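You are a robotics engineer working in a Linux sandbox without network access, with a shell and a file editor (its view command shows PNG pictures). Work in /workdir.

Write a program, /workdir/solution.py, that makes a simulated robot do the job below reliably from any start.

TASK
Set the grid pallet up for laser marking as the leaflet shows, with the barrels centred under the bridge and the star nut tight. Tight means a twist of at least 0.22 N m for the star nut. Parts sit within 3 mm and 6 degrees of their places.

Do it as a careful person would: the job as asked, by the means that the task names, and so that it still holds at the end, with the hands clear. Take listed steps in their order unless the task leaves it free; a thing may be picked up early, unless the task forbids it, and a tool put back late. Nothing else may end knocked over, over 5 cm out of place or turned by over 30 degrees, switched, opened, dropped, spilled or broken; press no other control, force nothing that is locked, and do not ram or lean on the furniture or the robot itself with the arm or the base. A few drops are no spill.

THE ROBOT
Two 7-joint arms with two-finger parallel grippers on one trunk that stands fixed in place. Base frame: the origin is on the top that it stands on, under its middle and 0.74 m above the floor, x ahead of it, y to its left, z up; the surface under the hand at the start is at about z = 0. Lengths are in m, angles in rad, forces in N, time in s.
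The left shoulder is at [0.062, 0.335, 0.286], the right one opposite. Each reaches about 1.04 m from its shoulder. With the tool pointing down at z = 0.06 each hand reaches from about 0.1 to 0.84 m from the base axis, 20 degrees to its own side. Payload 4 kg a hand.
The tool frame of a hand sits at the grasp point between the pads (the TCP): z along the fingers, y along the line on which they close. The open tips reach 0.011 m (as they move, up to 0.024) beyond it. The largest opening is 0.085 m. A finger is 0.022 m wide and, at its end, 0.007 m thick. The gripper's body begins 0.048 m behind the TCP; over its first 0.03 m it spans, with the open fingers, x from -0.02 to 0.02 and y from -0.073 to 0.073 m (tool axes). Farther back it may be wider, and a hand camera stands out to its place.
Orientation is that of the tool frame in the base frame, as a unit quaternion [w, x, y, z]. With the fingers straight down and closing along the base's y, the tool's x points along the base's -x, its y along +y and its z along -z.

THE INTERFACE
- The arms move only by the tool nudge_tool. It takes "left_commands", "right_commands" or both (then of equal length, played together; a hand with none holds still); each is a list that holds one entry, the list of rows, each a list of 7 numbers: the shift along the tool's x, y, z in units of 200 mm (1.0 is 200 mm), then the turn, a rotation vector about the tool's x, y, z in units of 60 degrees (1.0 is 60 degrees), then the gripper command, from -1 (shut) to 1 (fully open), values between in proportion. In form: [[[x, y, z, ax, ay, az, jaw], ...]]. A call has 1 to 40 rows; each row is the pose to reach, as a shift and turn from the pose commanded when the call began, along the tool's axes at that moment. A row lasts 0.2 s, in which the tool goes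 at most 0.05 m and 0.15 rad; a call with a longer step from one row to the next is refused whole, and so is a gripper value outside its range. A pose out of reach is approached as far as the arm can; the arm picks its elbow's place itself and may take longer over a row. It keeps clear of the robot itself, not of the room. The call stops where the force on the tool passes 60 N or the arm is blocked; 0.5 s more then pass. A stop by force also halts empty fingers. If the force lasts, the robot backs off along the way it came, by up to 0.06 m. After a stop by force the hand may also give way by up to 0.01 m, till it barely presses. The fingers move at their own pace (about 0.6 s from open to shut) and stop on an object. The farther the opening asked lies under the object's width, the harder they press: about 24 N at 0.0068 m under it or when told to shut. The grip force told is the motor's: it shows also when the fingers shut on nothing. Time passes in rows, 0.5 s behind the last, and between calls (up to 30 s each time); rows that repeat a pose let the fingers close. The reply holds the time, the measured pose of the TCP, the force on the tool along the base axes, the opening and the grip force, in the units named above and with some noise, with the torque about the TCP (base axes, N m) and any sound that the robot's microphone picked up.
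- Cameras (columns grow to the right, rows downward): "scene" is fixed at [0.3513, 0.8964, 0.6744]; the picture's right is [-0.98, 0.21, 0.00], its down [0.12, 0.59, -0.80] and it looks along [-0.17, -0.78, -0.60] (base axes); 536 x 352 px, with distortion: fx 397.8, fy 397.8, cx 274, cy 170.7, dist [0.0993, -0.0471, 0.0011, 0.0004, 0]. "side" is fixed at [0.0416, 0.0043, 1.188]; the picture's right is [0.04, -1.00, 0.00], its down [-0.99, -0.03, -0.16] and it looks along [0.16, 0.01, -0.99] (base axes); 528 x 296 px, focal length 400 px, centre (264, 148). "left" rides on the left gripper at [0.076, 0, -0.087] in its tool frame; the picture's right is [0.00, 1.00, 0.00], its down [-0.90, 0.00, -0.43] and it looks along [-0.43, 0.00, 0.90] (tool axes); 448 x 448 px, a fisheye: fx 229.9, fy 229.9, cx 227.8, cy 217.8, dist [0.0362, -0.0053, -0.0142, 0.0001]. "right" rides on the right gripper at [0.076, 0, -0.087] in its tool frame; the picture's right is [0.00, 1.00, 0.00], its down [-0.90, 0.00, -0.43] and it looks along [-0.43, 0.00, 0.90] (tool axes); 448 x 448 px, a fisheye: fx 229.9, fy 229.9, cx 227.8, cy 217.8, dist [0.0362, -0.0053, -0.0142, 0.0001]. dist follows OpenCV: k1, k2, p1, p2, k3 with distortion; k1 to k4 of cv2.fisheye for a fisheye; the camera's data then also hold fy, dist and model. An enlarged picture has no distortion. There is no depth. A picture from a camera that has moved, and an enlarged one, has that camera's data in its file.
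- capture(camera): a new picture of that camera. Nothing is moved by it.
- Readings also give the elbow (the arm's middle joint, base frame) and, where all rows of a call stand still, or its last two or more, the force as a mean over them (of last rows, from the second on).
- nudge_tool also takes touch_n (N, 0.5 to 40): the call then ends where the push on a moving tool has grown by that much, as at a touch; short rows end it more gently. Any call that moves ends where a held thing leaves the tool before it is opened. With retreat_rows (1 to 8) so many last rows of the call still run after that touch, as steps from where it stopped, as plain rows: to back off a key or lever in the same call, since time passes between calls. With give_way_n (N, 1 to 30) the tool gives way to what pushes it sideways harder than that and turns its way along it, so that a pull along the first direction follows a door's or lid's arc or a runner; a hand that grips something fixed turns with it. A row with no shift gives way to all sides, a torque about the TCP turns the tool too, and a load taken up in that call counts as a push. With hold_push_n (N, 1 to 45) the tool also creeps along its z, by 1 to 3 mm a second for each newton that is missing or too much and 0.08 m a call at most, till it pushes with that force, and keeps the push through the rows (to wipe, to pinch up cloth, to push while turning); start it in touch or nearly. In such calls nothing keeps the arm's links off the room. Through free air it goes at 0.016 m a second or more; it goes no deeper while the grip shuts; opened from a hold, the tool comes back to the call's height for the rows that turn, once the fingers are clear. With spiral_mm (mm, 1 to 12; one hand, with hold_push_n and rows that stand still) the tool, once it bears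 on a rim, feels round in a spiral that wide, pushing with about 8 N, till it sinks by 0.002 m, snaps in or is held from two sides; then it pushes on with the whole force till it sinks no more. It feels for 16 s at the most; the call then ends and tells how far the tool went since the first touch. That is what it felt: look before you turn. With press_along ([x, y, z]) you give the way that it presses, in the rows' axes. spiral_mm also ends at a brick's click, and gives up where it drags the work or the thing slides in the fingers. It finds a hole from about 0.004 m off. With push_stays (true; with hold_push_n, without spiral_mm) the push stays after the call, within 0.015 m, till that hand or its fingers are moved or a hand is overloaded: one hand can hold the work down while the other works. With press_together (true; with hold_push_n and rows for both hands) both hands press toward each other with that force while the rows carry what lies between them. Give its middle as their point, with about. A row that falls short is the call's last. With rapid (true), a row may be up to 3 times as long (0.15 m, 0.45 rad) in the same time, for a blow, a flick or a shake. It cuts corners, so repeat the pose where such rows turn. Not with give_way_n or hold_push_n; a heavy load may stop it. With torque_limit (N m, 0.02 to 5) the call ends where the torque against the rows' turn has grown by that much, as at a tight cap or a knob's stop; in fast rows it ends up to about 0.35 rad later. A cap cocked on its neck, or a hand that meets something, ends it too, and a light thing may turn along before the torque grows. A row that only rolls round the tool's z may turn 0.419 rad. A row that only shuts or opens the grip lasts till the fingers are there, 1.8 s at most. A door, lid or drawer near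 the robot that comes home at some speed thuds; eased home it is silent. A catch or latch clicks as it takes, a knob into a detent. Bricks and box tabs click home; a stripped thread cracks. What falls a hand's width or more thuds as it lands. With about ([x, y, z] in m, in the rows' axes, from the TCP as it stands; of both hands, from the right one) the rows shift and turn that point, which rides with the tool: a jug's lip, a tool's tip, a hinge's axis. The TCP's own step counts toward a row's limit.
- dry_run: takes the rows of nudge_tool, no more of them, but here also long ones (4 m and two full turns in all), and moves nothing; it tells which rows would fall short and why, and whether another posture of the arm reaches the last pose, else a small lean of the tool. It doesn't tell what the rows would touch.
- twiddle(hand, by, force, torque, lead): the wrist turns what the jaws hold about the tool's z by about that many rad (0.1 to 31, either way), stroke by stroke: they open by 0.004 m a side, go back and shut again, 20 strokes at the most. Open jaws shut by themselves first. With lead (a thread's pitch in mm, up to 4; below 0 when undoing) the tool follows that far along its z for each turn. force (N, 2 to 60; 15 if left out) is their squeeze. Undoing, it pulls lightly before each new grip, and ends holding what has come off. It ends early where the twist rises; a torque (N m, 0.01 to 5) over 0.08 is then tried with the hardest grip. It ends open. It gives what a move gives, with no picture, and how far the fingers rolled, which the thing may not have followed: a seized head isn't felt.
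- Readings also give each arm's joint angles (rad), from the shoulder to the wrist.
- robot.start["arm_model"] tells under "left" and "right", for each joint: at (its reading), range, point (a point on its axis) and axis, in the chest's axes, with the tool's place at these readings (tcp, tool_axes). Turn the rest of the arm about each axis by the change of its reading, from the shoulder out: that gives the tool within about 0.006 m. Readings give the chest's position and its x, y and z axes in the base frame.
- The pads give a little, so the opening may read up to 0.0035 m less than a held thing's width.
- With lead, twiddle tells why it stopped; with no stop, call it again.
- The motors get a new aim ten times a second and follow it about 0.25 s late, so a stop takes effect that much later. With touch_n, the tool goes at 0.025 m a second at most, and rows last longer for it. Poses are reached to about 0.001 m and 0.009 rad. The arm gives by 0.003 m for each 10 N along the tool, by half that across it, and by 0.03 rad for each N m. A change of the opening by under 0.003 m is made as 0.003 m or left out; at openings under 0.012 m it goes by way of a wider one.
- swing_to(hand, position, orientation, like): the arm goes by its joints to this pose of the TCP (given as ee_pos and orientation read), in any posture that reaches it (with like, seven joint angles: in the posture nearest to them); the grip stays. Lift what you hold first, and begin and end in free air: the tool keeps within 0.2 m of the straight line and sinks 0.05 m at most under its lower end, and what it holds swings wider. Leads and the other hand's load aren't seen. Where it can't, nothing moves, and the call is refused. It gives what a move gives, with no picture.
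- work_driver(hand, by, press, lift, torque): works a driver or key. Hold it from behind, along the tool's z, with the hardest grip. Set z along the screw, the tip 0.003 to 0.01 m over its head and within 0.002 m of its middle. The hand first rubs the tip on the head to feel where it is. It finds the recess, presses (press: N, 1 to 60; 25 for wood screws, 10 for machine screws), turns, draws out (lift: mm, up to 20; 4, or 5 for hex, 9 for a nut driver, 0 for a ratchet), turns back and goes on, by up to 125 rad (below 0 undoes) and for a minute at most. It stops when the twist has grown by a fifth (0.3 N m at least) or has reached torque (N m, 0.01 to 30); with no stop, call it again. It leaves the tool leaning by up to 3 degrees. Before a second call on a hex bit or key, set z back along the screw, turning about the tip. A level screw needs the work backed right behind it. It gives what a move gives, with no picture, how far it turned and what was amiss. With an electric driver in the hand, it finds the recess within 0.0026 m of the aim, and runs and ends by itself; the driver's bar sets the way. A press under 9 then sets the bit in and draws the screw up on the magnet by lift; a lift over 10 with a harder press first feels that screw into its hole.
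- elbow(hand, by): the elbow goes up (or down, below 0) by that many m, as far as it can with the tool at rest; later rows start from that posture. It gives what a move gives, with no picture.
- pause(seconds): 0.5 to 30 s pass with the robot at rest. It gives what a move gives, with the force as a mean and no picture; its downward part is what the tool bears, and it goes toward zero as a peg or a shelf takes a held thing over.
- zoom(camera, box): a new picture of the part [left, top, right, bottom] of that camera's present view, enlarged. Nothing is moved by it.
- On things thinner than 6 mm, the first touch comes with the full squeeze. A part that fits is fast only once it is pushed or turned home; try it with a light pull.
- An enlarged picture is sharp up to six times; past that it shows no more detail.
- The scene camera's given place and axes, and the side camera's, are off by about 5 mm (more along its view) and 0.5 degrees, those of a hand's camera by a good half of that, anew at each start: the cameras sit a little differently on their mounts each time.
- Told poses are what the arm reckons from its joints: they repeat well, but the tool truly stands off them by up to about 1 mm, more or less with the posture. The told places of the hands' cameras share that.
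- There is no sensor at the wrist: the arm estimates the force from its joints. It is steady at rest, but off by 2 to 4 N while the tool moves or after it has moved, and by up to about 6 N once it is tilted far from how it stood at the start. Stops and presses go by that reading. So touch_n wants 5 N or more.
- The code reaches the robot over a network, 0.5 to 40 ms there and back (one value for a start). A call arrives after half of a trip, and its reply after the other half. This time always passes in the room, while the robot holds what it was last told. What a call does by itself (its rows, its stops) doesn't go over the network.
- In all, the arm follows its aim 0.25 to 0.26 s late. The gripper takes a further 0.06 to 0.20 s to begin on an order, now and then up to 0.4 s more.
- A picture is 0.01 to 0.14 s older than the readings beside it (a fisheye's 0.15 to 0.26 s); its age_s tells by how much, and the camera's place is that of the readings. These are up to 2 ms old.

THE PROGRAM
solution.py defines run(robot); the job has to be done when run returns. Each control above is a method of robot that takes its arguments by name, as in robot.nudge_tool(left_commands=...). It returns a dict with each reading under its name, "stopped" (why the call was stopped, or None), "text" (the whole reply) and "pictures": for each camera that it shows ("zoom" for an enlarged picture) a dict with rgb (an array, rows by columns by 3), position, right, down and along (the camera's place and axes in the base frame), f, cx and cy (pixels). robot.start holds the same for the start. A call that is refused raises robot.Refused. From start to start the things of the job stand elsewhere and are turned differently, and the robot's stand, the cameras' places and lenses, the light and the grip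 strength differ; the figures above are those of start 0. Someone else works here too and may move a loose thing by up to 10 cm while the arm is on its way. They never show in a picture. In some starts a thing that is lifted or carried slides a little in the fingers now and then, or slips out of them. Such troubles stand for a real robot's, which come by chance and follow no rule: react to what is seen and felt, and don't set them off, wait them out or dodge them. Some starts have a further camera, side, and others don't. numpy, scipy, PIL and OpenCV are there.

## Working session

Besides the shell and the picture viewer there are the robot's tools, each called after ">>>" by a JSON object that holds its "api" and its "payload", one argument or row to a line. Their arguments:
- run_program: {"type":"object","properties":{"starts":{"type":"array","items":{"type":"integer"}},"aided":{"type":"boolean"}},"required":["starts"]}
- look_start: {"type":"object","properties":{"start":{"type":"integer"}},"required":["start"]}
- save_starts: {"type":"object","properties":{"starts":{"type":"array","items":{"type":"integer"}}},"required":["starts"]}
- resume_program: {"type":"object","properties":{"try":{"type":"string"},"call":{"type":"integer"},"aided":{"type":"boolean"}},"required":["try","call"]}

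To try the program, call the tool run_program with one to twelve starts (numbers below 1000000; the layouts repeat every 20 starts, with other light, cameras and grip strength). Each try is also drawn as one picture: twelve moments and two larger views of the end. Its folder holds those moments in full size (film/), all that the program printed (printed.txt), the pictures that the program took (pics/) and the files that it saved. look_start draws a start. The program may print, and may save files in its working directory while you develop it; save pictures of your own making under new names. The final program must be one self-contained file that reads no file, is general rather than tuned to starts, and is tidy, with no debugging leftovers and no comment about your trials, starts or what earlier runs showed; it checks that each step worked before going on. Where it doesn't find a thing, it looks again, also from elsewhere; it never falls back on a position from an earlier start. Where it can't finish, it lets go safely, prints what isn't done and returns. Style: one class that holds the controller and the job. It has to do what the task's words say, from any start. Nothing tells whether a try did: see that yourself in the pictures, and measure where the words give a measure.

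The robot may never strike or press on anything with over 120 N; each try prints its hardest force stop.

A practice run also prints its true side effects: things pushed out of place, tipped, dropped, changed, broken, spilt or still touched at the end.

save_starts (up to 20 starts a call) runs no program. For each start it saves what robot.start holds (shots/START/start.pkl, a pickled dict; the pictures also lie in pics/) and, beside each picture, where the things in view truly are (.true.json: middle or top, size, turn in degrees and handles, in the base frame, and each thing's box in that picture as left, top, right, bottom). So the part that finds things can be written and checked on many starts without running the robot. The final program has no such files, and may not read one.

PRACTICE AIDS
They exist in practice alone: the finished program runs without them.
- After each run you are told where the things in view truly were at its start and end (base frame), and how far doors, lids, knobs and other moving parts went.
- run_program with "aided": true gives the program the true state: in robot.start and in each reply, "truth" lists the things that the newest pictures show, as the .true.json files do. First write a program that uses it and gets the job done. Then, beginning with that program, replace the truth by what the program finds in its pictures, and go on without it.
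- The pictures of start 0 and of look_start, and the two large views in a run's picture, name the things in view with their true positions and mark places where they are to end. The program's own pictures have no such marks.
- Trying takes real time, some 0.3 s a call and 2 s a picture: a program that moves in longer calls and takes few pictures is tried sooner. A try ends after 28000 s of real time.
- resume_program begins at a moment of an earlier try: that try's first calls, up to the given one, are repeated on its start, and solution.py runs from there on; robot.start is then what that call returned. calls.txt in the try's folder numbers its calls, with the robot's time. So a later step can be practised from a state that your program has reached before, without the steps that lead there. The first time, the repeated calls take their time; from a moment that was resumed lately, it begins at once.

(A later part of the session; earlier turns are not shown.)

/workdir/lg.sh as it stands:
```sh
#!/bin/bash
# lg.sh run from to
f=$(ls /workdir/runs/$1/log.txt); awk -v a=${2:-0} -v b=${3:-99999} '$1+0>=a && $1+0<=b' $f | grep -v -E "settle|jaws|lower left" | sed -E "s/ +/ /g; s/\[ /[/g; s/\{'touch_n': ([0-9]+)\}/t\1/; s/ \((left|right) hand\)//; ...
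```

```bash
cd /workdir && cat src/d_job.py
```

```text
# ----------------------------------------------------------------------------------------- job

CRUISE = 0.16                   # height of the TCP on its way over the bench
OPEN = 0.085
LEANS = either_way(0.12, 0.25, 0.4, 0.6, 0.8)
LOOKOUTS = [(0.0, 0.36), (-0.6, 0.42), (-1.15, 0.3), (1.1, 0.3)]    # outward bearing and radius


def hover(pose):
    """Where the hand stands to look at what it takes or has left at this pose."""
    return shift(z=0.035) @ pose @ shift(z=-0.04)


def lifted(pose, height):
    return shift(z=max(height - pose[2, 3], 0.0)) @ pose


def lean_of(pose):
    return np.arctan2(-pose[2, 0], -pose[2, 2])


def alike(kind, pose, period=None):
    """All poses in which a part sits as it does in this one."""
    poses = [pose @ turn("z", yaw) for yaw in np.arange(0, 2 * np.pi - 0.01, period or kind.period)]
    if kind is PIN:
        poses += [other @ shift(z=0.03) @ turn("x", np.pi) for other in poses]
    return poses


class PalletJob:
    """Drives the two arms and sets the pallet up."""

    def __init__(self, robot):
        self.robot = robot
        self.readings = dict(robot.start)
        model = robot.start["arm_model"]
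        axes = [*model["left"]["point"][1::2], model["left"]["tcp"]]
        self.links = np.linalg.norm(np.diff(axes, axis=0), axis=1)
        self.shoulder = {hand: np.add([*model[hand]["point"][0][:2], 0],
                                      robot.start["chest position"]) for hand in HANDS}
        self.opening = {hand: OPEN for hand in HANDS}
        self.correction = {hand: np.eye(4) for hand in HANDS}     # of the told camera pose
        self.gain = {hand: np.ones(3) for hand in HANDS}          # white balance
        self.pallet = {}            # its pose, as each hand finds it
        self.tall = [rod((0, 0, 0), (0, 0, 0.05), 0.05), rod((0, 0, 0.09), (-0.16, 0, 0.73), 0.025),
                     (shift(-0.012, 0, 0.085), (0.088, 0.03, 0.01), 0.0)]
        self.tall += [rod(point * (1, 1, 0), point, 0.052) for point in self.shoulder.values()]
        self.low = []               # boxes of the pallet, its stud, the rack and the tray
        self.keep_out = []          # boxes in which no loose part can lie
        self.things = []
        self.held = None

    # ------------------------------------------------------------------------------------ arms

    def call(self, control, **arguments):
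        reply = getattr(self.robot, control)(**arguments)
        self.readings.update(reply)
        return reply

    def tool(self, hand):
        pose = shift(*self.readings[hand + "_ee_pos"])
        pose[:3, :3] = Rotation.from_quat(np.roll(self.readings[hand + "_orientation"], -1)).as_matrix()
        return pose

    def wrist(self, pose):
        return pose[:3, 3] - self.links[2] * pose[:3, 2]

    def posture(self, hand, pose):
        """Bearing, lift, bend and the three wrist angles that give this pose with the elbow up."""
        upper, fore, _ = self.links
        reach = self.wrist(pose) - self.shoulder[hand]
        bend = np.arccos(np.clip((reach @ reach - upper ** 2 - fore ** 2) / (2 * upper * fore), -1, 1))
        bearing = np.arctan2(reach[1], reach[0])
        lift = (np.arctan2(np.hypot(*reach[:2]), reach[2])
                - np.arctan2(fore * np.sin(bend), upper + fore * np.cos(bend)))
        rest = turn("y", -lift - bend) @ turn("z", -bearing) @ pose @ turn("z", np.pi)
        return np.array([bearing, lift, bend, np.arctan2(rest[1, 2], rest[0, 2]),
                         np.arccos(rest[2, 2]), np.arctan2(rest[2, 1], -rest[2, 0])])

    def joint_room(self, hand, pose):
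        """How far the joint nearest to the end of its range is from it."""
        _, _, bend, roll, pitch, spin = self.posture(hand, pose)
        return min(2.5 - bend, bend - 0.3, 2.0 - pitch, pitch - 0.15, 2.9 - abs(roll), 2.9 - abs(spin))

    def elbow(self, hand, pose):
        bearing, lift = self.posture(hand, pose)[:2]
        return self.shoulder[hand] + apply(turn("z", bearing) @ turn("y", lift), (0, 0, self.links[0]))

    def arm_rods(self, hand, pose):
        elbow, wrist = self.elbow(hand, pose), self.wrist(pose)
        return [rod(self.shoulder[hand], elbow, 0.055), rod(elbow, wrist, 0.055),
                rod(wrist, pose[:3, 3], 0.1)]

    def obstacles(self, hand, but=None):
        """What this hand must keep clear of while the other one is parked."""
        boxes = self.tall + self.low + self.arm_rods(OTHER[hand], self.lookout(OTHER[hand], -1))
        for thing in self.things:
            if thing is not but and thing is not self.held:
                boxes += boxes_of(thing.kind, thing.pose)
        return packed(boxes)

    def gaps(self, hand, poses, width, obstacles):
        """Room left between each obstacle, the bench last, and the hand and forearm at these poses."""
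        balls, centres = hand_balls(width), []
        for pose in poses:
            centres += [apply(pose, balls[:, :3]),
                        np.linspace(self.wrist(pose), self.elbow(hand, pose), 4)]
        centres = np.vstack(centres)
        radii = np.tile(np.r_[balls[:, 3], np.full(4, 0.05)], len(poses))
        room = box_distance(centres, obstacles) - 1.3 * radii[:, None]
        return np.r_[room.min(axis=0), (centres[:, 2] - 1.5 * radii)[radii > 0.01].min()]

    def lookout(self, hand, index):
        """A pose high over the bench; the last of them is the hand's parking place."""
        bearing, radius = LOOKOUTS[index]
        bearing *= SIDE[hand]
        x, y = self.shoulder[hand][:2] + radius * np.array([np.cos(bearing), np.sin(bearing)])
        return hand_pose((x, y, 0.3), bearing)

    def swing(self, hand, pose):
        """Goes to a pose by the joints, which brings the elbow up."""
        bearing, lift, bend, roll, pitch, spin = self.posture(hand, pose)
        side = SIDE[hand]
        self.call("swing_to", hand=hand, position=pose[:3, 3].tolist(),
                  orientation=np.roll(Rotation.from_matrix(pose[:3, :3]).as_quat(), 1).tolist(),
                  like=[-side * bearing, lift, 0.0, bend, side * roll, pitch, side * spin])

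    def follow(self, hand, poses, **options):
        """Plays poses as rows; tells whether they ran to their end."""
        for first in range(0, len(poses), 40):
            tool = self.tool(hand)
            rows = [[*(step_between(tool, pose) / np.repeat([0.2, np.pi / 3], 3)).tolist(),
                     2 * self.opening[hand] / OPEN - 1] for pose in poses[first:first + 40]]
            if self.call("nudge_tool", **{hand + "_commands": [rows]}, **options)["stopped"]:
                return False
        return True

    def slide(self, hand, goal, pace=0.02, **options):
        """Goes straight to a pose, by `pace` a row."""
        start = self.tool(hand)
        step = step_between(start, goal)
        count = int(max(np.linalg.norm(step[:3]) / pace, np.linalg.norm(step[3:]) / 0.1)) + 1
        return self.follow(hand, start @ twist(np.linspace(0, step, count + 1)[1:]), **options)

    def settle(self, hand, goal, within=0.0003):
        """Goes to a pose nearby and works off what the sticking joints miss it by."""
        self.slide(hand, goal, 0.01)
        for tries in range(12):
            tool = self.tool(hand)
            miss = step_between(tool, goal)
            if max(apart(tool, goal), 0.06 * np.linalg.norm(miss[3:])) < within * (1 + tries / 12):
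                break
            self.follow(hand, [tool @ twist(0.6 * miss)])

    def lower(self, hand, height, pace, force):
        """Goes straight down to a height, or until it meets this force; gives the way left."""
        tool = self.tool(hand)
        self.slide(hand, shift(z=height - tool[2, 3]) @ tool, pace, touch_n=force)
        return self.tool(hand)[2, 3] - height

    def set_jaws(self, hand, width):
        self.opening[hand] = min(width, OPEN)
        self.follow(hand, [self.tool(hand)] * 2)

    def arc(self, hand, start, goal, inward, upward):
        """Poses round the shoulder from one pose to another, bowed inward and upward."""
        def polar(pose):
            x, y, z = self.wrist(pose) - self.shoulder[hand]
            bearing = np.arctan2(y, x)
            return bearing, np.hypot(x, y), z, heading(turn("z", -bearing) @ pose), lean_of(pose)

        ends, poses = np.array([polar(start), polar(goal)]), []
        for share in np.linspace(0, 1, 25):
            bearing, radius, z, yaw, lean = ends[0] + share * (ends[1] - ends[0])
            bow = min(2 * np.sin(np.pi * share), 1.0)
            radius = max(radius - bow * inward, min(radius, 0.27))
            wrist = self.shoulder[hand] + (radius * np.cos(bearing), radius * np.sin(bearing),
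                                           z + bow * upward)
            poses.append(hand_pose(wrist, bearing + yaw, lean) @ shift(z=self.links[2]))
        return [start] + poses[1:-1] + [goal]

    def travel(self, hand, goal):
        """Rises, goes round what is in the way and comes down to a pose; tells whether it got there."""
        other = OTHER[hand]
        if apart(self.tool(other), self.lookout(other, -1)) > 0.02 and self.pallet:
            self.park(other)
        start, obstacles = self.tool(hand), self.obstacles(hand)
        near = apart(start, goal) < 0.015 and np.linalg.norm(step_between(start, goal)[3:]) < 0.2
        best = -np.inf, []
        for inward, upward in itertools.product((0, 0.06, 0.14, -0.08), (0, 0.06, 0.14)):
            if near or best[0] > 0.01:
                break
            way = self.arc(hand, lifted(start, CRUISE), lifted(goal, CRUISE), inward, upward)
            room = min(self.gaps(hand, way[1:-1], OPEN if self.held else self.opening[hand],
                                 obstacles).min(),
                       0.02 + min(self.joint_room(hand, pose) for pose in way) / 5)
            best = max(best, (room, way), key=lambda option: option[0])
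        way = [start] + best[1] + [goal]
        steps = np.array([step_between(a, b) for a, b in zip(way, way[1:])])
        rows = np.r_[0, np.cumsum(np.maximum(np.linalg.norm(steps[:, :3], axis=1) / 0.036,
                                             np.linalg.norm(steps[:, 3:], axis=1) / 0.125) + 1e-6)]
        count = int(rows[-1]) + 3
        speed = np.minimum(np.minimum(np.arange(count), np.arange(count)[::-1]) + 1, 3)
        places = np.interp(np.cumsum(speed) / speed.sum() * rows[-1], rows, np.arange(len(way)))
        legs = np.minimum(places.astype(int), len(steps) - 1)
        done = self.follow(hand, [way[leg] @ twist(steps[leg] * (place - leg))
                                  for leg, place in zip(legs, places)])
        return done and np.linalg.norm(step_between(self.tool(hand), goal)[:3]) < 0.006

    def park(self, hand):
        self.travel(hand, self.lookout(hand, -1))

    # --------------------------------------------------------------------------------- looking

    def picture(self, hand, data):
        """A picture with its camera's true pose and colours, and with what blocks its view."""
        pose = np.eye(4)
        pose[:3] = np.c_[data["right"], data["down"], data["along"], data["position"]]
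        if "tool" not in data:
            data["tool"], data["width"] = self.tool(hand), self.readings[hand + "_width"]
        rgb = np.float32(data["rgb"] * self.gain[hand])
        return SimpleNamespace(
            hand=hand, data=data, rgb=rgb, maps=colour_maps(rgb), f=data["f"], cx=data["cx"],
            cy=data["cy"], fisheye=data["dist"] if data.get("model") == "fisheye" else None,
            pose=pose @ self.correction[hand],
            blinds=finger_boxes(data["tool"], data["width"]) + self.tall)

    def look(self, hand, points=None):
        """A picture of the hand's camera, enlarged round the points if there are any."""
        self.call("pause", seconds=0.5)
        if points is None:
            return self.picture(hand, dict(self.robot.capture(camera=hand)["pictures"][hand]))
        view = self.first_views[hand]
        pixels = project(view, apply(view.data["tool"] @ np.linalg.inv(self.tool(hand)), points))
        size = np.array(view.rgb.shape[1::-1]) - 1
        low, high = np.clip(pixels.min(axis=0), 0, size), np.clip(pixels.max(axis=0), 0, size)
        half = np.clip(max(high - low) / 2 + 8, 38, 150)
        middle = np.clip((low + high) / 2, half, size - half)
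        box = [int(value) for value in (*(middle - half), *(middle + half))]
        return self.picture(hand, dict(self.robot.zoom(camera=hand, box=box)["pictures"]["zoom"]))

    def look_round(self):
        """Pictures of the whole bench."""
        pictures = []
        for hand in HANDS:
            for index in range(len(LOOKOUTS)):
                self.travel(hand, self.lookout(hand, index))
                pictures.append(self.look(hand))
        return pictures

    def find_bench(self):
        """Finds the pallet, the leaflet and the parts, and calibrates the cameras."""
        self.first_views = {hand: self.picture(hand, dict(self.robot.start["pictures"][hand]))
                            for hand in HANDS}
        for hand in HANDS:
            self.swing(hand, self.lookout(hand, 0))
        pictures = self.look_round()
        places = search(pictures, [PALLET], (0.35, 0.0), (0.3, 0.5), 0.003)
        if not places:
            raise RuntimeError("the pallet was not found")
        pallet = places[0][2]
        x, y = pallet[:2, 3]
        for picture in pictures:
            picture.blinds += boxes_of(PALLET, pallet)
        places = search(pictures, [LEAFLET], (x + 0.2, y), (0.15, 0.5), 0.003)
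        self.tall.append((shift(x + 0.375, y, 0.5), (0.02, 1.0, 0.5), 0.0))      # the wall
        for _, _, leaflet in places[:1]:
            self.tall.append((leaflet @ turn("y", 0.5) @ shift(z=0.15), (0, 0.21, 0.15), 0.003))
            self.keep_out.append((leaflet @ shift(0.1), (0.1, 0.21, 0.05), 0.003))
        self.low += boxes_of(PALLET, pallet)
        for hand in HANDS[::-1]:
            self.calibrate(hand, pallet)
        self.low = boxes_of(PALLET, self.pallet["left"])
        self.keep_out.append((self.pallet["left"], PALLET.half + (0, -0.02, 0.05), 0.0))
        pictures = [self.picture(picture.hand, picture.data) for picture in pictures]
        for kind in (RACK, TRAY):
            for _, _, pose in search(pictures, [kind], (x - 0.04, y), (0.33, 0.58), 0.003):
                if self.vacant(kind, pose):
                    self.low += boxes_of(kind, pose)
                    break
        self.find_parts(pictures)

    def calibrate(self, hand, pallet):
        """Looks at the hole grid from three sides for the camera's true pose and the pallet's."""
        bearing = np.arctan2(*(pallet[:3, 3] - self.shoulder[hand])[1::-1])
        views = []
        for yaw, height in ((-1.8, 0.22), (0.0, 0.16), (1.8, 0.22)):
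            self.travel(hand, hand_pose((*pallet[:2, 3], height), bearing + yaw) @ shift(-0.04))
            picture = self.look(hand, apply(pallet, HOLES * (1.1, 1.1, 1)))
< truncated lines 291-322 >
...could lie here, beside all that is known."""
        boxes = self.keep_out + self.low + self.tall
        boxes += [box for thing in self.things for box in boxes_of(thing.kind, thing.pose)]
        return box_distance(apply(pose, [kind.middle]), packed(boxes)).min() > min(kind.half) - MM

    def find_parts(self, pictures, centre=None, reach=(0.33, 0.58)):
        """Adds the parts that are missing from the list and that these pictures show."""
        centre = self.pallet["left"][:2, 3] - (0.04, 0) if centre is None else centre
        for kind, count in KIT:
            missing = count - sum(thing.kind is kind for thing in self.things)
            for _, _, pose in search(pictures, [kind], centre, reach) if missing else []:
                if missing and self.vacant(kind, pose):
                    self.things.append(SimpleNamespace(kind=kind, pose=pose, placed=False))
                    missing -= 1

    def measure(self, hand, thing, span=0.008):
        """Takes a close look at a part; tells whether it lies about where it was thought to."""
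        kind = thing.kind
        middle = shift(*apply(thing.pose, kind.middle))
        picture = self.look(hand, apply(thing.pose, (kind.corners - kind.middle) * 1.2 + kind.middle))
        picture.blinds += [box for other in self.things if other is not thing
                           for box in boxes_of(other.kind, other.pose)]
        yaw = 0 if kind is PIN and thing.pose[2, 2] > 0.9 else min(0.008 / max(kind.half), 0.3)
        pose, share = fit(picture, kind, thing.pose, middle, (span, span, 0, 0, 0, yaw),
                          (0.02, 0.02, 0.0002, 0.002, 0.002, yaw + 0.001))
        if share > 0.4:
            thing.pose = pose
        return share > 0.4

    # -------------------------------------------------------------------------------- planning

    def cost(self, hand, pose, kind, openings, obstacles, aside=0.0):
        """How awkward it is to take or leave a part at this pose, and the best opening for it."""
        way = [pose, shift(z=0.012) @ pose, shift(z=0.035) @ pose, hover(pose),
               lifted(pose, CRUISE), lifted(hover(pose), CRUISE)]
        room = min(self.joint_room(hand, pose) for pose in way[:1] + way[3:])
        if room < 0:
            return np.inf, None
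        best = np.inf, None
        for rank, extra in enumerate(openings):
            width = kind.width + extra
            gaps = np.minimum(self.gaps(hand, way, width, obstacles),
                              self.gaps(hand, way[:1], kind.width, obstacles))
            crowding = (np.clip(1 - gaps / 0.01, 0, 1) ** 2).sum() + 3000 * max(-gaps.min(), 0)
            best = min(best, (crowding + 0.4 * rank, width))
            if crowding < 0.4:
                break
        return best[0] + max(1 - room / 0.4, 0) ** 2, best[1]

    def grips(self, thing):
        """Tool poses in which the pads hold a part, each with a cost for being lopsided."""
        kind, pose = thing.kind, thing.pose
        middle, bottom = apply(pose, kind.middle), apply(pose, kind.corners)[:, 2].min()
        yaws = heading(pose) + np.arange(0, 2 * np.pi - 0.01, kind.period)
        floors, offsets = kind.floors, kind.offsets
        if kind is PIN and pose[2, 2] < 0.9:
            yaws = heading(pose @ turn("y", -np.pi / 2)) + np.array([0, np.pi])
            floors, offsets = [0.0], either_way(0.008)
        for yaw, lean, offset, floor in itertools.product(yaws, LEANS, offsets, floors):
            pad = max(bottom + floor, 0.0008) + 0.006 * np.cos(lean) + 0.011 * abs(np.sin(lean))
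            tool = (hand_pose((middle[0] + offset * np.cos(yaw), middle[1] + offset * np.sin(yaw), pad),
                              yaw, lean) @ shift(z=0.006 - tip_reach(kind.width)))
            yield 3 * abs(lean) + 40 * abs(offset) + 150 * (floor - floors[0]), tool

    def best_release(self, hand, kind, grip, goals, obstacles):
        """The cheapest way to bring a part, held so, to one of these poses: (cost, pose, opening)."""
        best = np.inf, None, None
        for goal in goals:
            pose = goal @ grip
            if pose[2, 2] < -0.3 and best[0] > 0.05:
                cost, opening = self.cost(hand, pose, kind, (0.012, 0.006), obstacles)
                cost += 0.1 * abs(self.posture(hand, pose)[5]) + abs(lean_of(pose))
                if cost < best[0]:
                    best = cost, goal, opening
        return best

    def plan(self, thing, goals, upright=False):
        """The cheapest way to move a part to one of the goals, which are given for each hand."""
        kind, picks = thing.kind, []
        obstacles = {hand: self.obstacles(hand, but=thing) for hand in HANDS}
        grips = sorted(self.grips(thing), key=lambda grip: grip[0])
        best = SimpleNamespace(cost=np.inf)
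        for (cost, pose), hand in itertools.product(grips, HANDS):
            if cost > best.cost or upright and abs(lean_of(pose)) > 0.05:
                continue
            taking, opening = self.cost(hand, pose, kind, (0.02, 0.012, 0.006), obstacles[hand])
            away = step_between(self.tool(hand), hover(pose))
            cost += taking + 0.5 * min(np.linalg.norm(away[:3]), 0.6) + 0.1 * np.linalg.norm(away[3:])
            if cost < best.cost:
                grip = np.linalg.inv(thing.pose) @ pose
                leaving, goal, _ = self.best_release(hand, kind, grip, goals[hand], obstacles[hand])
                if cost + leaving < best.cost:
                    best = SimpleNamespace(cost=cost + leaving, hand=hand, pick=pose, grip=grip,
                                           opening=opening, goal=goal)
        return best

    def free_spots(self, thing):
        """Poses on the bare mat, near a part, from which it is easy to take."""
        kind, boxes = thing.kind, self.obstacles("left", but=thing)
        points = np.array([(x, self.pallet["left"][1, 3] + y, 0.015)
                           for x in np.arange(0.12, 0.53, 0.02) for y in np.arange(-0.46, 0.47, 0.02)])
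        room = box_distance(points, boxes).min(axis=1) - max(kind.half[:2])
        reach = np.min([np.abs(np.hypot(*(points - point)[:, :2].T) - 0.44)
                        for point in self.shoulder.values()], axis=0)
        merit = (np.minimum(room, 0.05) - np.maximum(reach - 0.16, 0)
                 - 0.05 * np.hypot(*(points - thing.pose[:3, 3])[:, :2].T))
        return alike(kind, shift(*points[merit.argmax(), :2], -kind.corners[:, 2].min()), np.pi / 8)

    # -------------------------------------------------------------------------------- handling

    def holds(self, hand, kind):
        return -0.005 < self.readings[hand + "_width"] - kind.width < 0.003

    def lose(self, hand, thing):
        """Strikes a part from the list and looks for it round where it was."""
        self.things.remove(thing) if False else None
        self.things = [other for other in self.things if other is not thing]
        self.held = None
        self.opening[hand] = OPEN
        self.travel(hand, lifted(self.tool(hand), 0.2))
        self.find_parts([self.look(hand)], thing.pose[:2, 3], (0.2, 0.2))

    def take(self, thing, place):
        """Goes to a part, measures it and grips it; gives the plan for it, or None."""
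        kind, measured = thing.kind, None
        for _ in range(5):
            goals = {hand: alike(kind, self.pallet[hand] @ place) for hand in HANDS}
            plan = self.plan(thing, goals, upright=kind is NUT)
            plan.final = True
            if plan.cost > 6:
                detour = self.plan(thing, dict.fromkeys(HANDS, self.free_spots(thing)))
                detour.final = False
                plan = detour if detour.cost + 4 < plan.cost else plan
            if plan.cost == np.inf:
                raise RuntimeError(f"the {kind.name} is out of reach")
            hand, above = plan.hand, hover(plan.pick)
            miss = step_between(self.tool(hand), above)
            if measured == hand and np.linalg.norm(miss[:3]) < 0.02 and np.linalg.norm(miss[3:]) < 0.4:
                break
            self.opening[hand] = min(kind.width + 0.03, OPEN)
            self.travel(hand, above)
            measured = hand
            if not self.measure(hand, thing):
                self.lose(hand, thing)
                return None
        self.opening[hand] = plan.opening
        top = apply(thing.pose, kind.corners)[:, 2].max()
        clear = shift(z=max(top - plan.pick[2, 3] + 0.034, 0.012)) @ plan.pick
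        self.settle(hand, clear, 0.0006)
        if self.lower(hand, plan.pick[2, 3], 0.003, 8) < 0.003:
            plan.grip = np.linalg.inv(thing.pose) @ self.tool(hand)
            self.set_jaws(hand, 0.0)
            if self.holds(hand, kind):
                self.held = thing
                return plan
            self.set_jaws(hand, plan.opening)
        self.slide(hand, shift(z=0.04) @ self.tool(hand))
        return None

    def measure_grip(self, hand, kind, grip, lifted=True):
        """How a held part sits in the fingers; once lifted, it may have slid and tilted in them."""
        tool = self.tool(hand)
        expected = tool @ np.linalg.inv(grip)
        corners = apply(expected, (kind.corners - kind.middle) * 1.1 + kind.middle)
        picture = self.look(hand, np.vstack([corners, corners - (0, 0, 0.008 * lifted)]))
        pads = shift(*apply(tool, (0, 0, tip_reach(kind.width) - 0.006))) @ turn("z", heading(tool))
        span, trust = (0.003, 0.002, 0, 0, 0, 0), (0.003, 0.002, 0.0001, 0.002, 0.002, 0.005)
        if lifted:
            span, trust = (0.004, 0.001, 0.008, 0, 0.15, 0), (0.0005, 0.001, 0.002, 0.002, 0.015, 0.005)
        pose, share = fit(picture, kind, expected, pads, span, trust)
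        return np.linalg.inv(pose) @ tool if share > 0.3 else grip

    def measure_goal(self, hand, kind, grip, goal):
        """Where a goal on the pallet is, by the holes that the camera sees round the held part."""
        pallet = self.pallet[hand]
        near = HOLES[np.hypot(*(apply(pallet, HOLES) - goal[:3, 3])[:, :2].T) < 0.07]
        picture = self.look(hand, apply(pallet, near))
        picture.blinds += boxes_of(kind, self.tool(hand) @ np.linalg.inv(grip))
        picture.blinds += [box for thing in self.things if thing.placed
                           for box in boxes_of(thing.kind, thing.pose)]
        seen, share = fit(picture, PALLET, pallet, shift(*goal[:3, 3]), (0.002, 0.002, 0, 0, 0, 0),
                          (0.002, 0.002, 0.0002, 0.001, 0.001, 0.01))
        return seen @ np.linalg.inv(pallet) @ goal if share > 0.3 else goal

    def set_down(self, plan, thing, entry):
        """Carries the held part over its goal and lowers it by touch; tells whether it got there.

        `entry` is the height over the goal at which the part meets what it goes into or onto.
        """
        hand, kind = plan.hand, thing.kind
        grip = self.measure_grip(hand, kind, plan.grip, lifted=False)
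        self.slide(hand, shift(z=0.03) @ self.tool(hand), 0.008)
        if self.holds(hand, kind):
            self.travel(hand, shift(z=entry + 0.02) @ plan.goal @ grip)
        for attempt in range(3):
            if not self.holds(hand, kind):
                return False
            grip = self.measure_grip(hand, kind, grip)
            goal = self.measure_goal(hand, kind, grip, plan.goal) if plan.final else plan.goal
            seat = goal @ grip
            self.settle(hand, shift(z=entry + 0.004) @ seat)
            slack = entry - 0.002 if kind is NUT and plan.final else 0.0025
            if self.lower(hand, seat[2, 3] - 0.003, 0.002, 6) > slack + 0.003 and entry > 0.01:
                tool = self.tool(hand)
                self.follow(hand, [tool] * 2, hold_push_n=10, spiral_mm=4,
                            press_along=(-tool[2, :3]).tolist())
            if self.tool(hand)[2, 3] - seat[2, 3] < slack:
                thing.pose, plan.grip = goal, grip
                return self.holds(hand, kind)
            self.slide(hand, shift(z=entry + 0.02) @ seat, 0.008)
        raise RuntimeError(f"the {kind.name} does not go into its place")

    def let_go(self, hand, thing):
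        """Opens the fingers as far as there is room and backs off to look."""
        tool = self.tool(hand)
        opening = self.cost(hand, tool, thing.kind, (0.012, 0.006), self.obstacles(hand))[1]
        self.set_jaws(hand, opening or thing.kind.width + 0.006)
        self.held = None
        self.slide(hand, shift(z=0.035) @ tool, 0.01)
        self.opening[hand] = min(thing.kind.width + 0.03, OPEN)
        self.slide(hand, hover(tool))

    def tighten(self, hand):
        for _ in range(3):
            reply = self.call("twiddle", hand=hand, by=31, torque=0.33, lead=1.25)

    def put(self, kind, place, entry):
        """Brings a part of this kind to a place on the pallet."""
        for _ in range(8):
            loose = [thing for thing in self.things if thing.kind is kind and not thing.placed]
            if not loose:
                self.find_parts(self.look_round())
                continue
            thing = loose[0]
            plan = self.take(thing, place)
            if plan is None:
                continue
            if not self.set_down(plan, thing, entry if plan.final else 0.0):
                thing.pose = self.tool(plan.hand)
                self.lose(plan.hand, thing)
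                continue
            if kind is NUT and plan.final:
                self.tighten(plan.hand)
            self.let_go(plan.hand, thing)
            self.measure(plan.hand, thing, 0.004)
            if plan.final:
                thing.placed = True
                return
        raise RuntimeError(f"the {kind.name} could not be put in its place")

    def steps(self):
        """The leaflet's steps as (kind, place on the pallet, entry height)."""
        blue, red = self.by_tint[:2], self.by_tint[-2:]
        vee, nest = (shift(*pair.mean(axis=0)) @ turn("z", np.arctan2(*(pair[1] - pair[0])[1::-1]))
                     for pair in (red, blue))
        stud = apply(self.pallet["left"], red.mean(axis=0))
        self.low.append(rod(stud, (*stud[:2], STUD_TOP - 0.004), 0.004))
        steps = [(PIN, shift(*hole) @ shift(z=-0.012), 0.012) for hole in (*red, *blue)]
        steps += [(VEE, vee, STUD_TOP - TOP), (NEST, nest, 0.018), (TAG, nest @ shift(z=0.022), 0.005)]
        steps += [(BARREL, vee @ shift(x, 0, 0.033) @ turn("z", np.pi / 2), 0.004)
                  for x in (0.03, -0.03)]
        return steps + [(BRIDGE, vee @ shift(z=0.033), STUD_TOP - TOP - 0.042),
                        (NUT, vee @ shift(z=0.052), STUD_TOP - TOP - 0.052)]

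    def run(self):
        try:
            self.find_bench()
            for step in self.steps():
                self.put(*step)
        except (RuntimeError, self.robot.Refused) as trouble:
            print("Not done:", trouble)
        for hand in HANDS:
            self.park(hand)


def run(robot):
    PalletJob(robot).run()
```

```bash
cd /workdir && sed -n 286,326p src/d_job.py; ls runs/ | tail; ls runs/015_start1
```

```text
        bearing = np.arctan2(*(pallet[:3, 3] - self.shoulder[hand])[1::-1])
        views = []
        for yaw, height in ((-1.8, 0.22), (0.0, 0.16), (1.8, 0.22)):
            self.travel(hand, hand_pose((*pallet[:2, 3], height), bearing + yaw) @ shift(-0.04))
            picture = self.look(hand, apply(pallet, HOLES * (1.1, 1.1, 1)))
            seen, share = fit(picture, PALLET, pallet, pallet, (0.014, 0.014, 0, 0, 0, 0.06),
                              (0.02, 0.02, 0.02, 0.03, 0.03, 0.1))
            if share > 0.35:
                views.append((picture, seen))
        if len(views) < 2:
            raise RuntimeError("the pallet's holes could not be made out")

        def misses(guess):
            grid = apply(shift(*guess[6:8]) @ turn("z", guess[8]), HOLES)
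            result = [guess[:3] / 0.004, guess[3:6] / 0.006]
            for picture, seen in views:
                camera = picture.pose @ twist(guess[:6])
                rays = apply(np.linalg.inv(picture.pose) @ seen, HOLES) @ camera[:3, :3].T
                met = camera[:3, 3] + rays * (TOP - camera[2, 3]) / rays[:, 2:]
                result.append((met - grid)[:, :2].ravel() / MM)
            return np.concatenate(result)

        best = least_squares(misses, np.r_[np.zeros(6), pallet[:2, 3], heading(pallet)], x_scale=MM).x
        self.correction[hand] = twist(best[:6])
        self.pallet[hand] = shift(*best[6:8]) @ turn("z", best[8])
        face = np.median([colour_at(picture, apply(seen, HOLES + (0.015, 0.015, 0)))
                          for picture, seen in views], axis=(0, 1))
        self.gain[hand] = face.mean() / face
        rings = np.stack([circle(9, 20, *at) for at in GRID])
        tints = []
        for picture, seen in views:
            red, _, blue = np.moveaxis(colour_at(picture, apply(seen, rings)).mean(axis=1), -1, 0)
            tints.append(np.log(red / blue))
        self.by_tint = HOLES[np.argsort(np.median(tints, axis=0))]      # from blue to red

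    def vacant(self, kind, pose):
        """Whether a thing could lie here, beside all that is known."""
        boxes = self.keep_out + self.low + self.tall
        boxes += [box for thing in self.things for box in boxes_of(thing.kind, thing.pose)]
        return box_distance(apply(pose, [kind.middle]), packed(boxes)).min() > min(kind.half) - MM

010_start0
011_start0
012_start0
013_start1
013_start16
013_start5
014_start1
014_start16
015_start1
015_start16
calls.txt
film
film.png
fits.pkl
log.txt
pics
printed.txt
solution.py
```

```bash
cd /workdir && ./lg.sh 015_start1 0 9999 200 | grep -v -E "pallet share|t8 ->" | head -70
```

```text
 88.4 parts bl[481 331 14] ne[405 477 13] ta[289 -254 15] nu[515 -382 12] ba[289 -346 18] ba[291 -400 18] br[211 -100 9] pi[207 263 15] pi[345 229 15] pi[143 49 15] pi[235 107 15]
 88.4 plan locating pin cost 0.6 right lean -0.00 open 32 grip [0. 0. 42.] q7 2.5 0.0
 108.5 fit#6 ng pin share 0.74 step [-0.8 -0.5 0. 0.4 -0.1 -0. ] [206.2 263.5 15. ] yaw -90.0 tilt 0.0| true [206. 264. 15.] yaw -1.0 tilt 0
 108.5 plan locating pin cost 0.2 right lean -0.00 open 32 grip [-0. 0. 42.] q7 2.5 0.0
 115.1 fit#7 ng pin share 0.57 step [0.3 -1.4 -0. -0.9 -0.4 -0.1] [205. 262.7 15.1] yaw -90.0 tilt 0.0| true [205. 264. 15.] yaw -1.0 tilt 2
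 122.7 fit#8 ng pin share 0.67 step [-0.8 -0.2 2.3 0.7 0.9 0. ] [388.9 18.1 58.2] yaw 21.9 tilt 0.5| true [388. 19. 56.] yaw 111.0 tilt 2
 127.8 nudge t6 -> row 10: TOUCH [390.5 20.2 50. ] F [2.3, 1.3, 0.9] w 11.8 
 134.9 fit#10 ng pin share 0.57 step [-0.5 -0.1 0. -0.2 -0.1 -0. ] [389.3 18.6 23.2] yaw 22.2 tilt 0.0| true [390. 20. 23.] yaw 111.0 tilt 0
 134.9 PUT locating pin cpu 1
 134.9 plan locating pin cost 0.4 right lean -0.00 open 32 grip [0. 0. 42.] q7 0.3 -0.2
 139.3 fit#11 ng pin share 0.72 step [-1.3 -1.2 0. -0.4 0. 0. ] [343.7 228.8 15. ] yaw -90.0 tilt 0.0| true [344. 230. 15.] yaw -105.0 tilt 0
 139.3 plan locating pin cost 0.3 right lean -0.00 open 32 grip [0. -0. 42.] q7 0.3 -0.2
 146.1 fit#12 ng pin share 0.68 step [0.3 0. -0. -0.7 0.1 0.1] [344. 229. 15.2] yaw -90.0 tilt 0.1| true [344. 230. 15.] yaw -105.0 tilt 0
 152.4 fit#13 ng pin share 0.71 step [0.3 -0.4 0. -0.9 -1.5 0.2] [387.7 -101.7 54.2] yaw -90.5 tilt 0.3| true [388. -100. 54.] yaw -105.0 tilt 0
 157.0 nudge t6 -> row 10: TOUCH [389. -100.6 50.3] F [-0.4, 0.6, 1.3] w 11.8 
 164.0 fit#15 ng pin share 0.59 step [-0.3 0.3 0. -0.2 -0. 0. ] [389.5 -100.8 23.3] yaw -90.3 tilt 0.0| true [390. -100. 23.] yaw -105.0 tilt 0
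 164.0 PUT locating pin cpu 2
 164.0 plan locating pin cost 0.4 right lean -0.00 open 32 grip [0. 0. 42.] q7 0.6 0.1
 168.7 fit#16 ng pin share 0.69 step [-0.9 -0.6 0. -0.2 0.3 0. ] [142.1 49.4 15. ] yaw -90.0 tilt 0.0| true [143. 51. 15.] yaw -96.0 tilt 0
 168.7 plan locating pin cost 0.3 right lean -0.00 open 32 grip [0. -0. 42.] q7 0.6 0.1
 176.1 fit#17 ng pin share 0.66 step [0.3 -0.8 -0. -0.2 0.1 0.2] [142.8 49.1 15.1] yaw -90.0 tilt 0.0| true [143. 50. 15.] yaw -96.0 tilt 1
 181.4 fit#18 ng pin share 0.66 step [0.3 -0.1 0.4 -0.1 0.3 0.1] [309.4 -20.9 55.2] yaw -90.3 tilt 0.4| true [309. -19. 55.] yaw -96.0 tilt 1
 188.1 nudge t6 -> row 10: TOUCH [309.5 -21.1 49.8] F [-0.1, 1.0, 0.5] w 11.8 
 195.5 fit#20 ng pin share 0.65 step [0.1 0.2 0. -0. 0.1 0. ] [309.8 -21.2 23.3] yaw -90.3 tilt 0.0| true [310. -20. 23.] yaw -97.0 tilt 0
 195.5 PUT locating pin cpu 2
 195.5 plan locating pin cost 0.3 right lean -0.00 open 32 grip [0. 0. 42.] q7 0.4 -0.2
 199.5 fit#21 ng pin share 0.65 step [-0.6 0.6 0. -0.3 -0.1 0. ] [234.5 108.6 15. ] yaw -90.0 tilt 0.0| true [235. 110. 15.] yaw -45.0 tilt 0
 199.5 plan locating pin cost 0.3 right lean -0.00 open 32 grip [0. 0. 42.] q7 0.4 -0.2
 206.6 fit#22 ng pin share 0.64 step [0.3 -0.7 0. 0.5 -0. -0.1] [235.2 108.3 15.1] yaw -90.0 tilt 0.0| true [235. 110. 15.] yaw -45.0 tilt 1
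 211.5 fit#23 ng pin share 0.65 step [0.6 0.4 0.8 -0.5 0.4 0.3] [309. 60. 56.1] yaw -67.8 tilt 0.3| true [309. 61. 55.] yaw -22.0 tilt 1
 217.5 nudge t6 -> row 10: TOUCH [309.9 58.7 49.6] F [0.9, 0.6, 1.8] w 11.8 
 224.6 fit#25 ng pin share 0.64 step [-0.2 -0.5 0. -0.1 0.1 -0. ] [309.5 58.4 23.2] yaw -67.8 tilt 0.0| true [310. 60. 23.] yaw -23.0 tilt 0
 224.6 PUT locating pin cpu 2
 224.6 plan vee block cost 1.2 left lean -0.00 open 60 grip [0. -0. 27.2] q7 -0.5 0.7
 235.5 fit#26 block share 0.83 step [-2.6 0.7 -0. 0.1 -0.2 -49.7] [478.4 332.7 14. ] yaw 25.1 tilt 0.0| true [478. 333. 14.] yaw 25.0 tilt 0
 235.5 plan vee block cost 0.9 left lean -0.00 open 60 grip [0. -0. 27.2] q7 -0.4 0.7
 242.6 fit#27 block share 0.78 step [0.7 0.6 0. -0. -0.1 -0.1] [478.4 333.1 13.9] yaw 25.1 tilt 0.1| true [478. 333. 14.] yaw 25.0 tilt 0
 244.0 nudge {} -> row 9: the held thing left the tool [488.1 239.3 159.6] F [-0.2, -1.5, 0.5] w 0.0 
 246.0 TRAVEL left False [-78.4 284.4 26. 0.8 6.7 1507.4] elbow off 0.11
 248.4 parts ne[405 477 13] ta[289 -254 15] nu[515 -382 12] ba[289 -346 18] ba[291 -400 18] br[211 -100 9] bl[490 281 14]
 248.4 LOST vee block
 248.4 plan vee block cost 1.3 left lean -0.00 open 60 grip [-15. 0. 27.2] q7 -0.3 0.8
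 251.4 fit#28 block share 0.85 step [-2.9 0.4 0. -0. 0.2 -19.5] [487.2 281.7 14. ] yaw 8.2 tilt 0.0| true [486. 281. 14.] yaw 8.0 tilt 0
 251.4 plan vee block cost 1.1 left lean -0.00 open 60 grip [-0. 0. 27.2] q7 -0.3 0.7
 258.5 fit#29 block share 0.78 step [-0.7 0.7 0. -0.1 0.1 -0.3] [486. 282. 14.] yaw 8.2 tilt 0.1| true [486. 281. 14.] yaw 8.0 tilt 0
 265.5 fit#30 block share 0.77 step [-0.9 1. 0.6 -0.1 10.1 1.8] [391.5 -39. 118.7] yaw -90.0 tilt 0.5| true [390. -39. 118.] yaw -90.0 tilt 0
 270.6 nudge t6 -> row 36: TOUCH [389.3 -41.6 47.3] F [-0.2, -1.0, -1.5] w 40.0 
 283.2 fit#32 block share 0.81 step [-0.4 -0.6 -0.1 -0.2 0. -3.3] [390.6 -40.5 34. ] yaw -90.2 tilt 0.0| true [389. -41. 34.] yaw -90.0 tilt 0
 283.2 PUT vee block cpu 2
 283.2 plan plate nest cost 0.8 left lean -0.00 open 57 grip [-0. 0. 27.5] q7 2.1 0.7
 289.2 fit#33 e nest share 0.63 step [-3.8 -0.8 0.3 1. -0.1 36.1] [401.2 477.2 13.5] yaw 84.2 tilt 0.1| true [400. 477. 13.] yaw 84.0 tilt 0
 289.2 plan plate nest cost 0.6 left lean -0.00 open 57 grip [0. 0. 27.4] q7 2.1 0.7
 296.1 fit#34 e nest share 0.58 step [0.4 2. 0. 0. 0.1 1.9] [403.3 476.6 13.7] yaw 84.4 tilt 0.1| true [401. 477. 13.] yaw 84.0 tilt 0
 303.4 fit#35 e nest share 0.73 step [0.3 -0.2 -1. 0. 9.2 -1.4] [309.9 20.2 71.3] yaw 89.9 tilt 0.2| true [308. 20. 69.] yaw 90.0 tilt 0
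 306.5 nudge t6 -> row 13: TOUCH [310.1 21. 51.2] F [0.0, 0.1, -0.8] w 38.1 
 309.7 nudge_tool [309. 19.7 51.5] F [7.4, 13.4, 8.0] w 38.1 {'stopped': None, 'clock': 326.8, "left joints allow a turn about the tool's z of": [3.491, -4.887], 'the left tool went since the first to
 329.4 fit#37 e nest share 0.72 step [-0.1 -0.4 -0.4 0. 0.3 0.6] [306.6 12.9 68.3] yaw 89.5 tilt 0.2| true [305. 13. 66.] yaw 90.0 tilt 0
 334.6 nudge t6 -> row 7: TOUCH [311.3 21.8 62.8] F [-0.3, -0.4, 1.6] w 38.1 
 336.6 nudge_tool [308.9 19.8 62.2] F [0.0, -0.1, 5.6] w 38.1 {'stopped': None, 'clock': 353.7, "left joints allow a turn about the tool's z of": [3.491, -4.887], 'the left tool went since the first t
 356.0 fit#39 e nest share 0.73 step [0.2 0.6 -0.8 -0. 5.9 -1.3] [311.2 21.1 68. ] yaw 90.0 tilt 1.0| true [310. 21. 66.] yaw 90.0 tilt 1
 361.9 nudge t6 -> row 8: TOUCH [310.8 21.7 62.2] F [-0.4, -0.7, -0.7] w 38.1 
 364.1 nudge_tool [308.7 24. 61.5] F [0.4, -3.4, 7.3] w 38.1 {'stopped': None, 'clock': 381.2, "left joints allow a turn about the tool's z of": [3.491, -4.887], 'the left tool went since the first to
```

```bash
cd /workdir && grep -n -E "twiddle|spiral|nudge_tool" runs/015_start16/log.txt | cut -c1-900; tail -12 runs/015_start16/log.txt | cut -c1-250
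```

```text
53: 187.3    nudge_tool [309.9  28.   48.9] F [0.1, 0.0, 2.7] w 11.6 {'stopped': 'stopped in row 2 (right hand): it sank and bears again, or is held from two sides; the commanded pose is now the measured one', 'clock': 196.0, "right joints allow a turn about the tool's z of": [3.84, -4.363], 'the right tool went since the first touch': [-0.0006, -0.0018, -0.0002], 'stopped in row 2 (right hand)': 'it sank and bears again, or is held from two sides; the commanded pose is now the measured one'} ["right joints allow a turn about the tool's z of: [3.84, -4.363]", 'the right tool went since the first touch: [-0.0006, -0.0018, -0.0002]', 'stopped in row 2 (right hand): it sank and bears again, or is held from two sides; the commanded pose is now the measured one']
184: 467.6    twiddle [390.1   9.7 107.8] F [-0.9, -0.5, 1.7] w 51.2 {'stopped': None, 'clock': 531.5, 'fingers rolled': 15.882, 'strokes': 6} ['fingers rolled: 15.882', 'strokes: 6']
185: 531.5    twiddle [389.8  10.  106.5] F [-0.4, -0.2, 1.2] w 51.6 {'stopped': None, 'clock': 592.2, 'fingers rolled': 12.566, 'strokes': 5} ['fingers rolled: 12.566', 'strokes: 5']
186: 592.2    twiddle [390.3   9.3 106.4] F [0.4, -0.5, 0.7] w 51.6 {'stopped': 'the twist at the wrist rose to the torque asked for', 'clock': 658.7, 'fingers rolled': 10.542, 'strokes': 6} ['fingers rolled: 10.542', 'strokes: 6', 'stopped: the twist at the wrist rose to the torque asked for']
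 454.3    fit#58 ar nut share 0.52 step [-0.5  0.4 -0.1  0.1 -1.2  1.9] [ 409.1 -105.4   12. ] yaw -12.1 tilt 0.1| true [ 409. -105.   13.] yaw -12.0 tilt 0
 460.9    fit#59 ar nut share 0.68 step [-0.2  0.4  0.2  0.  -4.2 -1.7] [389.   10.1 116.7] yaw -89.7 tilt 0.3| true [390.  10. 117.] yaw -90.0 tilt 0
 462.3    fit#60 pallet share 0.97 step [-0.1  0.1 -0.  -0.  -0.  -0.6] 
 465.7    settle [ 0.2 -0.3  0.3 -0.3  2.8 -1.9]
 465.7    nudge {'touch_n': 6} -> row 7 (right hand): TOUCH [390.2   9.4 110.5] F [-0.9, -0.7, 1.8] w 34.4 
 467.6    lower left 9.9
 467.6    twiddle [390.1   9.7 107.8] F [-0.9, -0.5, 1.7] w 51.2 {'stopped': None, 'clock': 531.5, 'fingers rolled': 15.882, 'strokes': 6} ['fingers rolled: 15.882', 'strokes: 6']
 531.5    twiddle [389.8  10.  106.5] F [-0.4, -0.2, 1.2] w 51.6 {'stopped': None, 'clock': 592.2, 'fingers rolled': 12.566, 'strokes': 5} ['fingers rolled: 12.566', 'strokes: 5']
 592.2    twiddle [390.3   9.3 106.4] F [0.4, -0.5, 0.7] w 51.6 {'stopped': 'the twist at the wrist rose to the torque asked for', 'clock': 658.7, 'fingers rolled': 10.542, 'strokes': 6} ['fingers rolled: 10.542', 'strokes: 6', 'stopped: the twist at
 660.2    jaws 46.5 -> 46.4 N 0.0
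 663.8    fit#61 ar nut share 0.84 step [ -0.1  -0.1   0.    0.   -0.1 255.6] [390.2  10.   84.5] yaw -75.5 tilt 0.0| true [390.  10.  83.] yaw 164.0 tilt 0
 663.8 PUT star nut cpu 2
```

```bash
cd /workdir && cat fv.py | head -30; python3 fv.py 015_start1 3 0.8 33 34 35; grep -E "fit#(31|36|38) " runs/015_start1/log.txt
```

```text
# view fits: python3 fv.py run cols scale idx...
exec(open('vt.py').read())
def load(run):
    return pickle.load(open(glob.glob('runs/%s*/fits.pkl'%run)[0],'rb'))
KS={k.name:k for k in [k for k,_ in KIT]+[PALLET]}
def pic_of(F):
    d=F['data']; rgb=np.float32(d['rgb']*F['gain'])
    return SimpleNamespace(rgb=rgb,pose=F['pose'],f=d['f'],cx=d['cx'],cy=d['cy'],fisheye=d['dist'] if d.get('model')=='fisheye' else None,maps=colour_maps(rgb),blinds=F['blinds'],data=d,hand=F['hand'])
if __name__=='__main__':
    FF=load(sys.argv[1]); s=float(sys.argv[3])
    tile([draw(pic_of(FF[int(i)]),KS[FF[int(i)]['kind']],FF[int(i)]['P'],'%s %.2f'%(i,FF[int(i)]['share']),s) for i in sys.argv[4:]],int(sys.argv[2]))
 266.7    fit#31 pallet share 0.82 step [-0.1  0.   0.1 -0.1  0.   0.7] 
 304.6    fit#36 pallet share 0.89 step [ 0.7  0.5  0.   0.1 -0.1 -1.9] 
 330.6    fit#38 pallet share 0.83 step [ 0.6  0.3  0.1  0.1 -0.1 -1.4] 
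```

View /workdir/m.png

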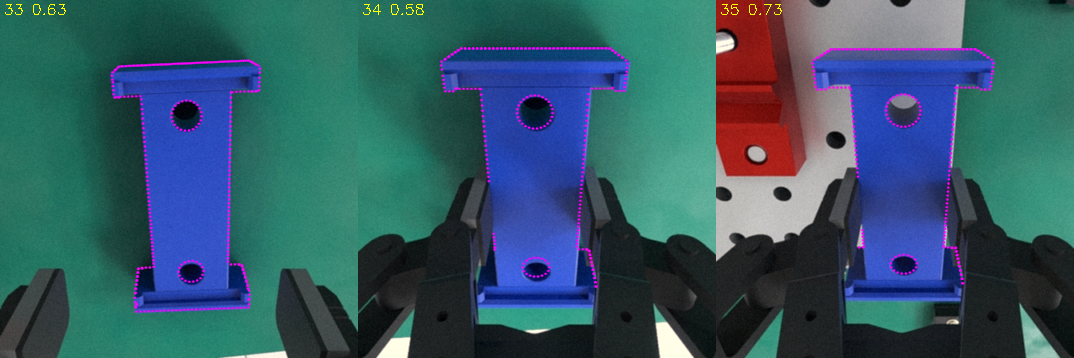

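```bash
cd /workdir && cat vt.py | head -40; cat mont.py; ls runs/015_start1/film runs/015_start1/pics | head -30; python3 -c "
from PIL import Image
import glob
f=sorted(glob.glob('runs/015_start1/film/*'));print(len(f),[Image.open(x).size for x in f[-3:]])"
```

```text
import pickle,glob,time,sys
exec(open('src/a_head.py').read()+open('src/b_parts.py').read()+open('src/c_vision.py').read())
from PIL import Image
from ortho import tile
np.set_printoptions(precision=2,suppress=True,linewidth=170)
def mk(p,C=np.eye(4),gain=1):
    T=np.eye(4); T[:3]=np.c_[p['right'],p['down'],p['along'],p['position']]
    rgb=np.float32(p['rgb']*gain)
    return SimpleNamespace(rgb=rgb,pose=T@C,f=p['f'],cx=p['cx'],cy=p['cy'],fisheye=p['dist'] if p.get('model')=='fisheye' else None,tool=p['tool'],width=p.get('width',0.085),maps=colour_maps(rgb),hand=p['hand'],blinds=finger_boxes(p['tool'],p.get('width',0.085)))
def draw(pic,kind,pose,txt='',s=1):
    im=cv2.resize(np.uint8(np.clip(pic.rgb,0,255)),None,fx=s,fy=s,interpolation=cv2.INTER_CUBIC)
    pts,n=outline(pic,kind,pose)
    for q in project(pic,apply(pose,pts)): cv2.circle(im,tuple(np.int32(((q+0.5)*s-0.5)*16)),10,(255,0,255),-1,cv2.LINE_AA,4)
    cv2.putText(im,txt,(3,14),0,0.5,(255,255,0)); return im
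def calib(pics,pal):
    obs=[]
    H=np.c_[GRID*MM,np.full(24,TOP)]
    for p in pics:
        T,sh=fit(p,PALLET,pal,pal,(0.014,0.014,0,0,0,0.06),(0.02,0.02,0.02,0.03,0.03,0.1))
        obs.append((p,apply(np.linalg.inv(p.pose)@T,H),sh))
    def res(x):
        P=apply(shift(x[6],x[7])@turn('z',x[8]),H); out=[]
        for p,c,_ in obs:
            T=p.pose@twist(x[:6]); d=c@T[:3,:3].T
            out.append((T[:3,3]+d*((TOP-T[2,3])/d[:,2:])-P)[:,:2].ravel()/MM)
        return np.r_[np.concatenate(out),x[:3]/0.004,x[3:6]/0.006]
    s=least_squares(res,np.r_[np.zeros(6),pal[:2,3],0],x_scale=1e-3)
    p=pics[0]; g=np.median(colour_at(p,apply(pal,H+[0.02,0.02,0])),axis=0)
    return twist(s.x[:6]),s.x,s.fun.std(),[o[2] for o in obs],g.mean()/g
import sys,glob
from PIL import Image, ImageDraw
def mont(fs,out,cols=3,rot=0,scale=1,label=True):
    ims=[Image.open(f).convert('RGB') for f in fs]
    ims=[im.rotate(rot) for im in ims]
    ims=[im.resize((int(im.width*scale),int(im.height*scale)),Image.LANCZOS) for im in ims]
    w=max(i.width for i in ims);h=max(i.height for i in ims)
    M=Image.new('RGB',(w*cols,h*((len(ims)+cols-1)//cols)))
    d=ImageDraw.Draw(M)
    for i,im in enumerate(ims):
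        M.paste(im,((i%cols)*w,(i//cols)*h))
        if label: d.text(((i%cols)*w+3,(i//cols)*h+2),'/'.join(fs[i].split('/')[-3:]),fill=(255,0,255))
    M.save(out)
if __name__=='__main__':
    mont(sys.argv[4:],'/workdir/m.png',int(sys.argv[1]),int(sys.argv[2]),float(sys.argv[3]))
runs/015_start1/film:
00_0s.png
01_21s.png
02_51s.png
03_70s.png
04_87s.png
05_122s.png
06_146s.png
07_181s.png
08_215s.png
09_257s.png
10_327s.png
11_389s.png

runs/015_start1/pics:
000_left.json
000_left.png
000_right.json
000_right.png
000_scene.json
000_scene.png
000_side.json
000_side.png
007_left.json
007_left.png
011_left.json
011_left.png
014_left.json
014_left.png
018_left.json
12 [(640, 400), (640, 400), (640, 400)]
```

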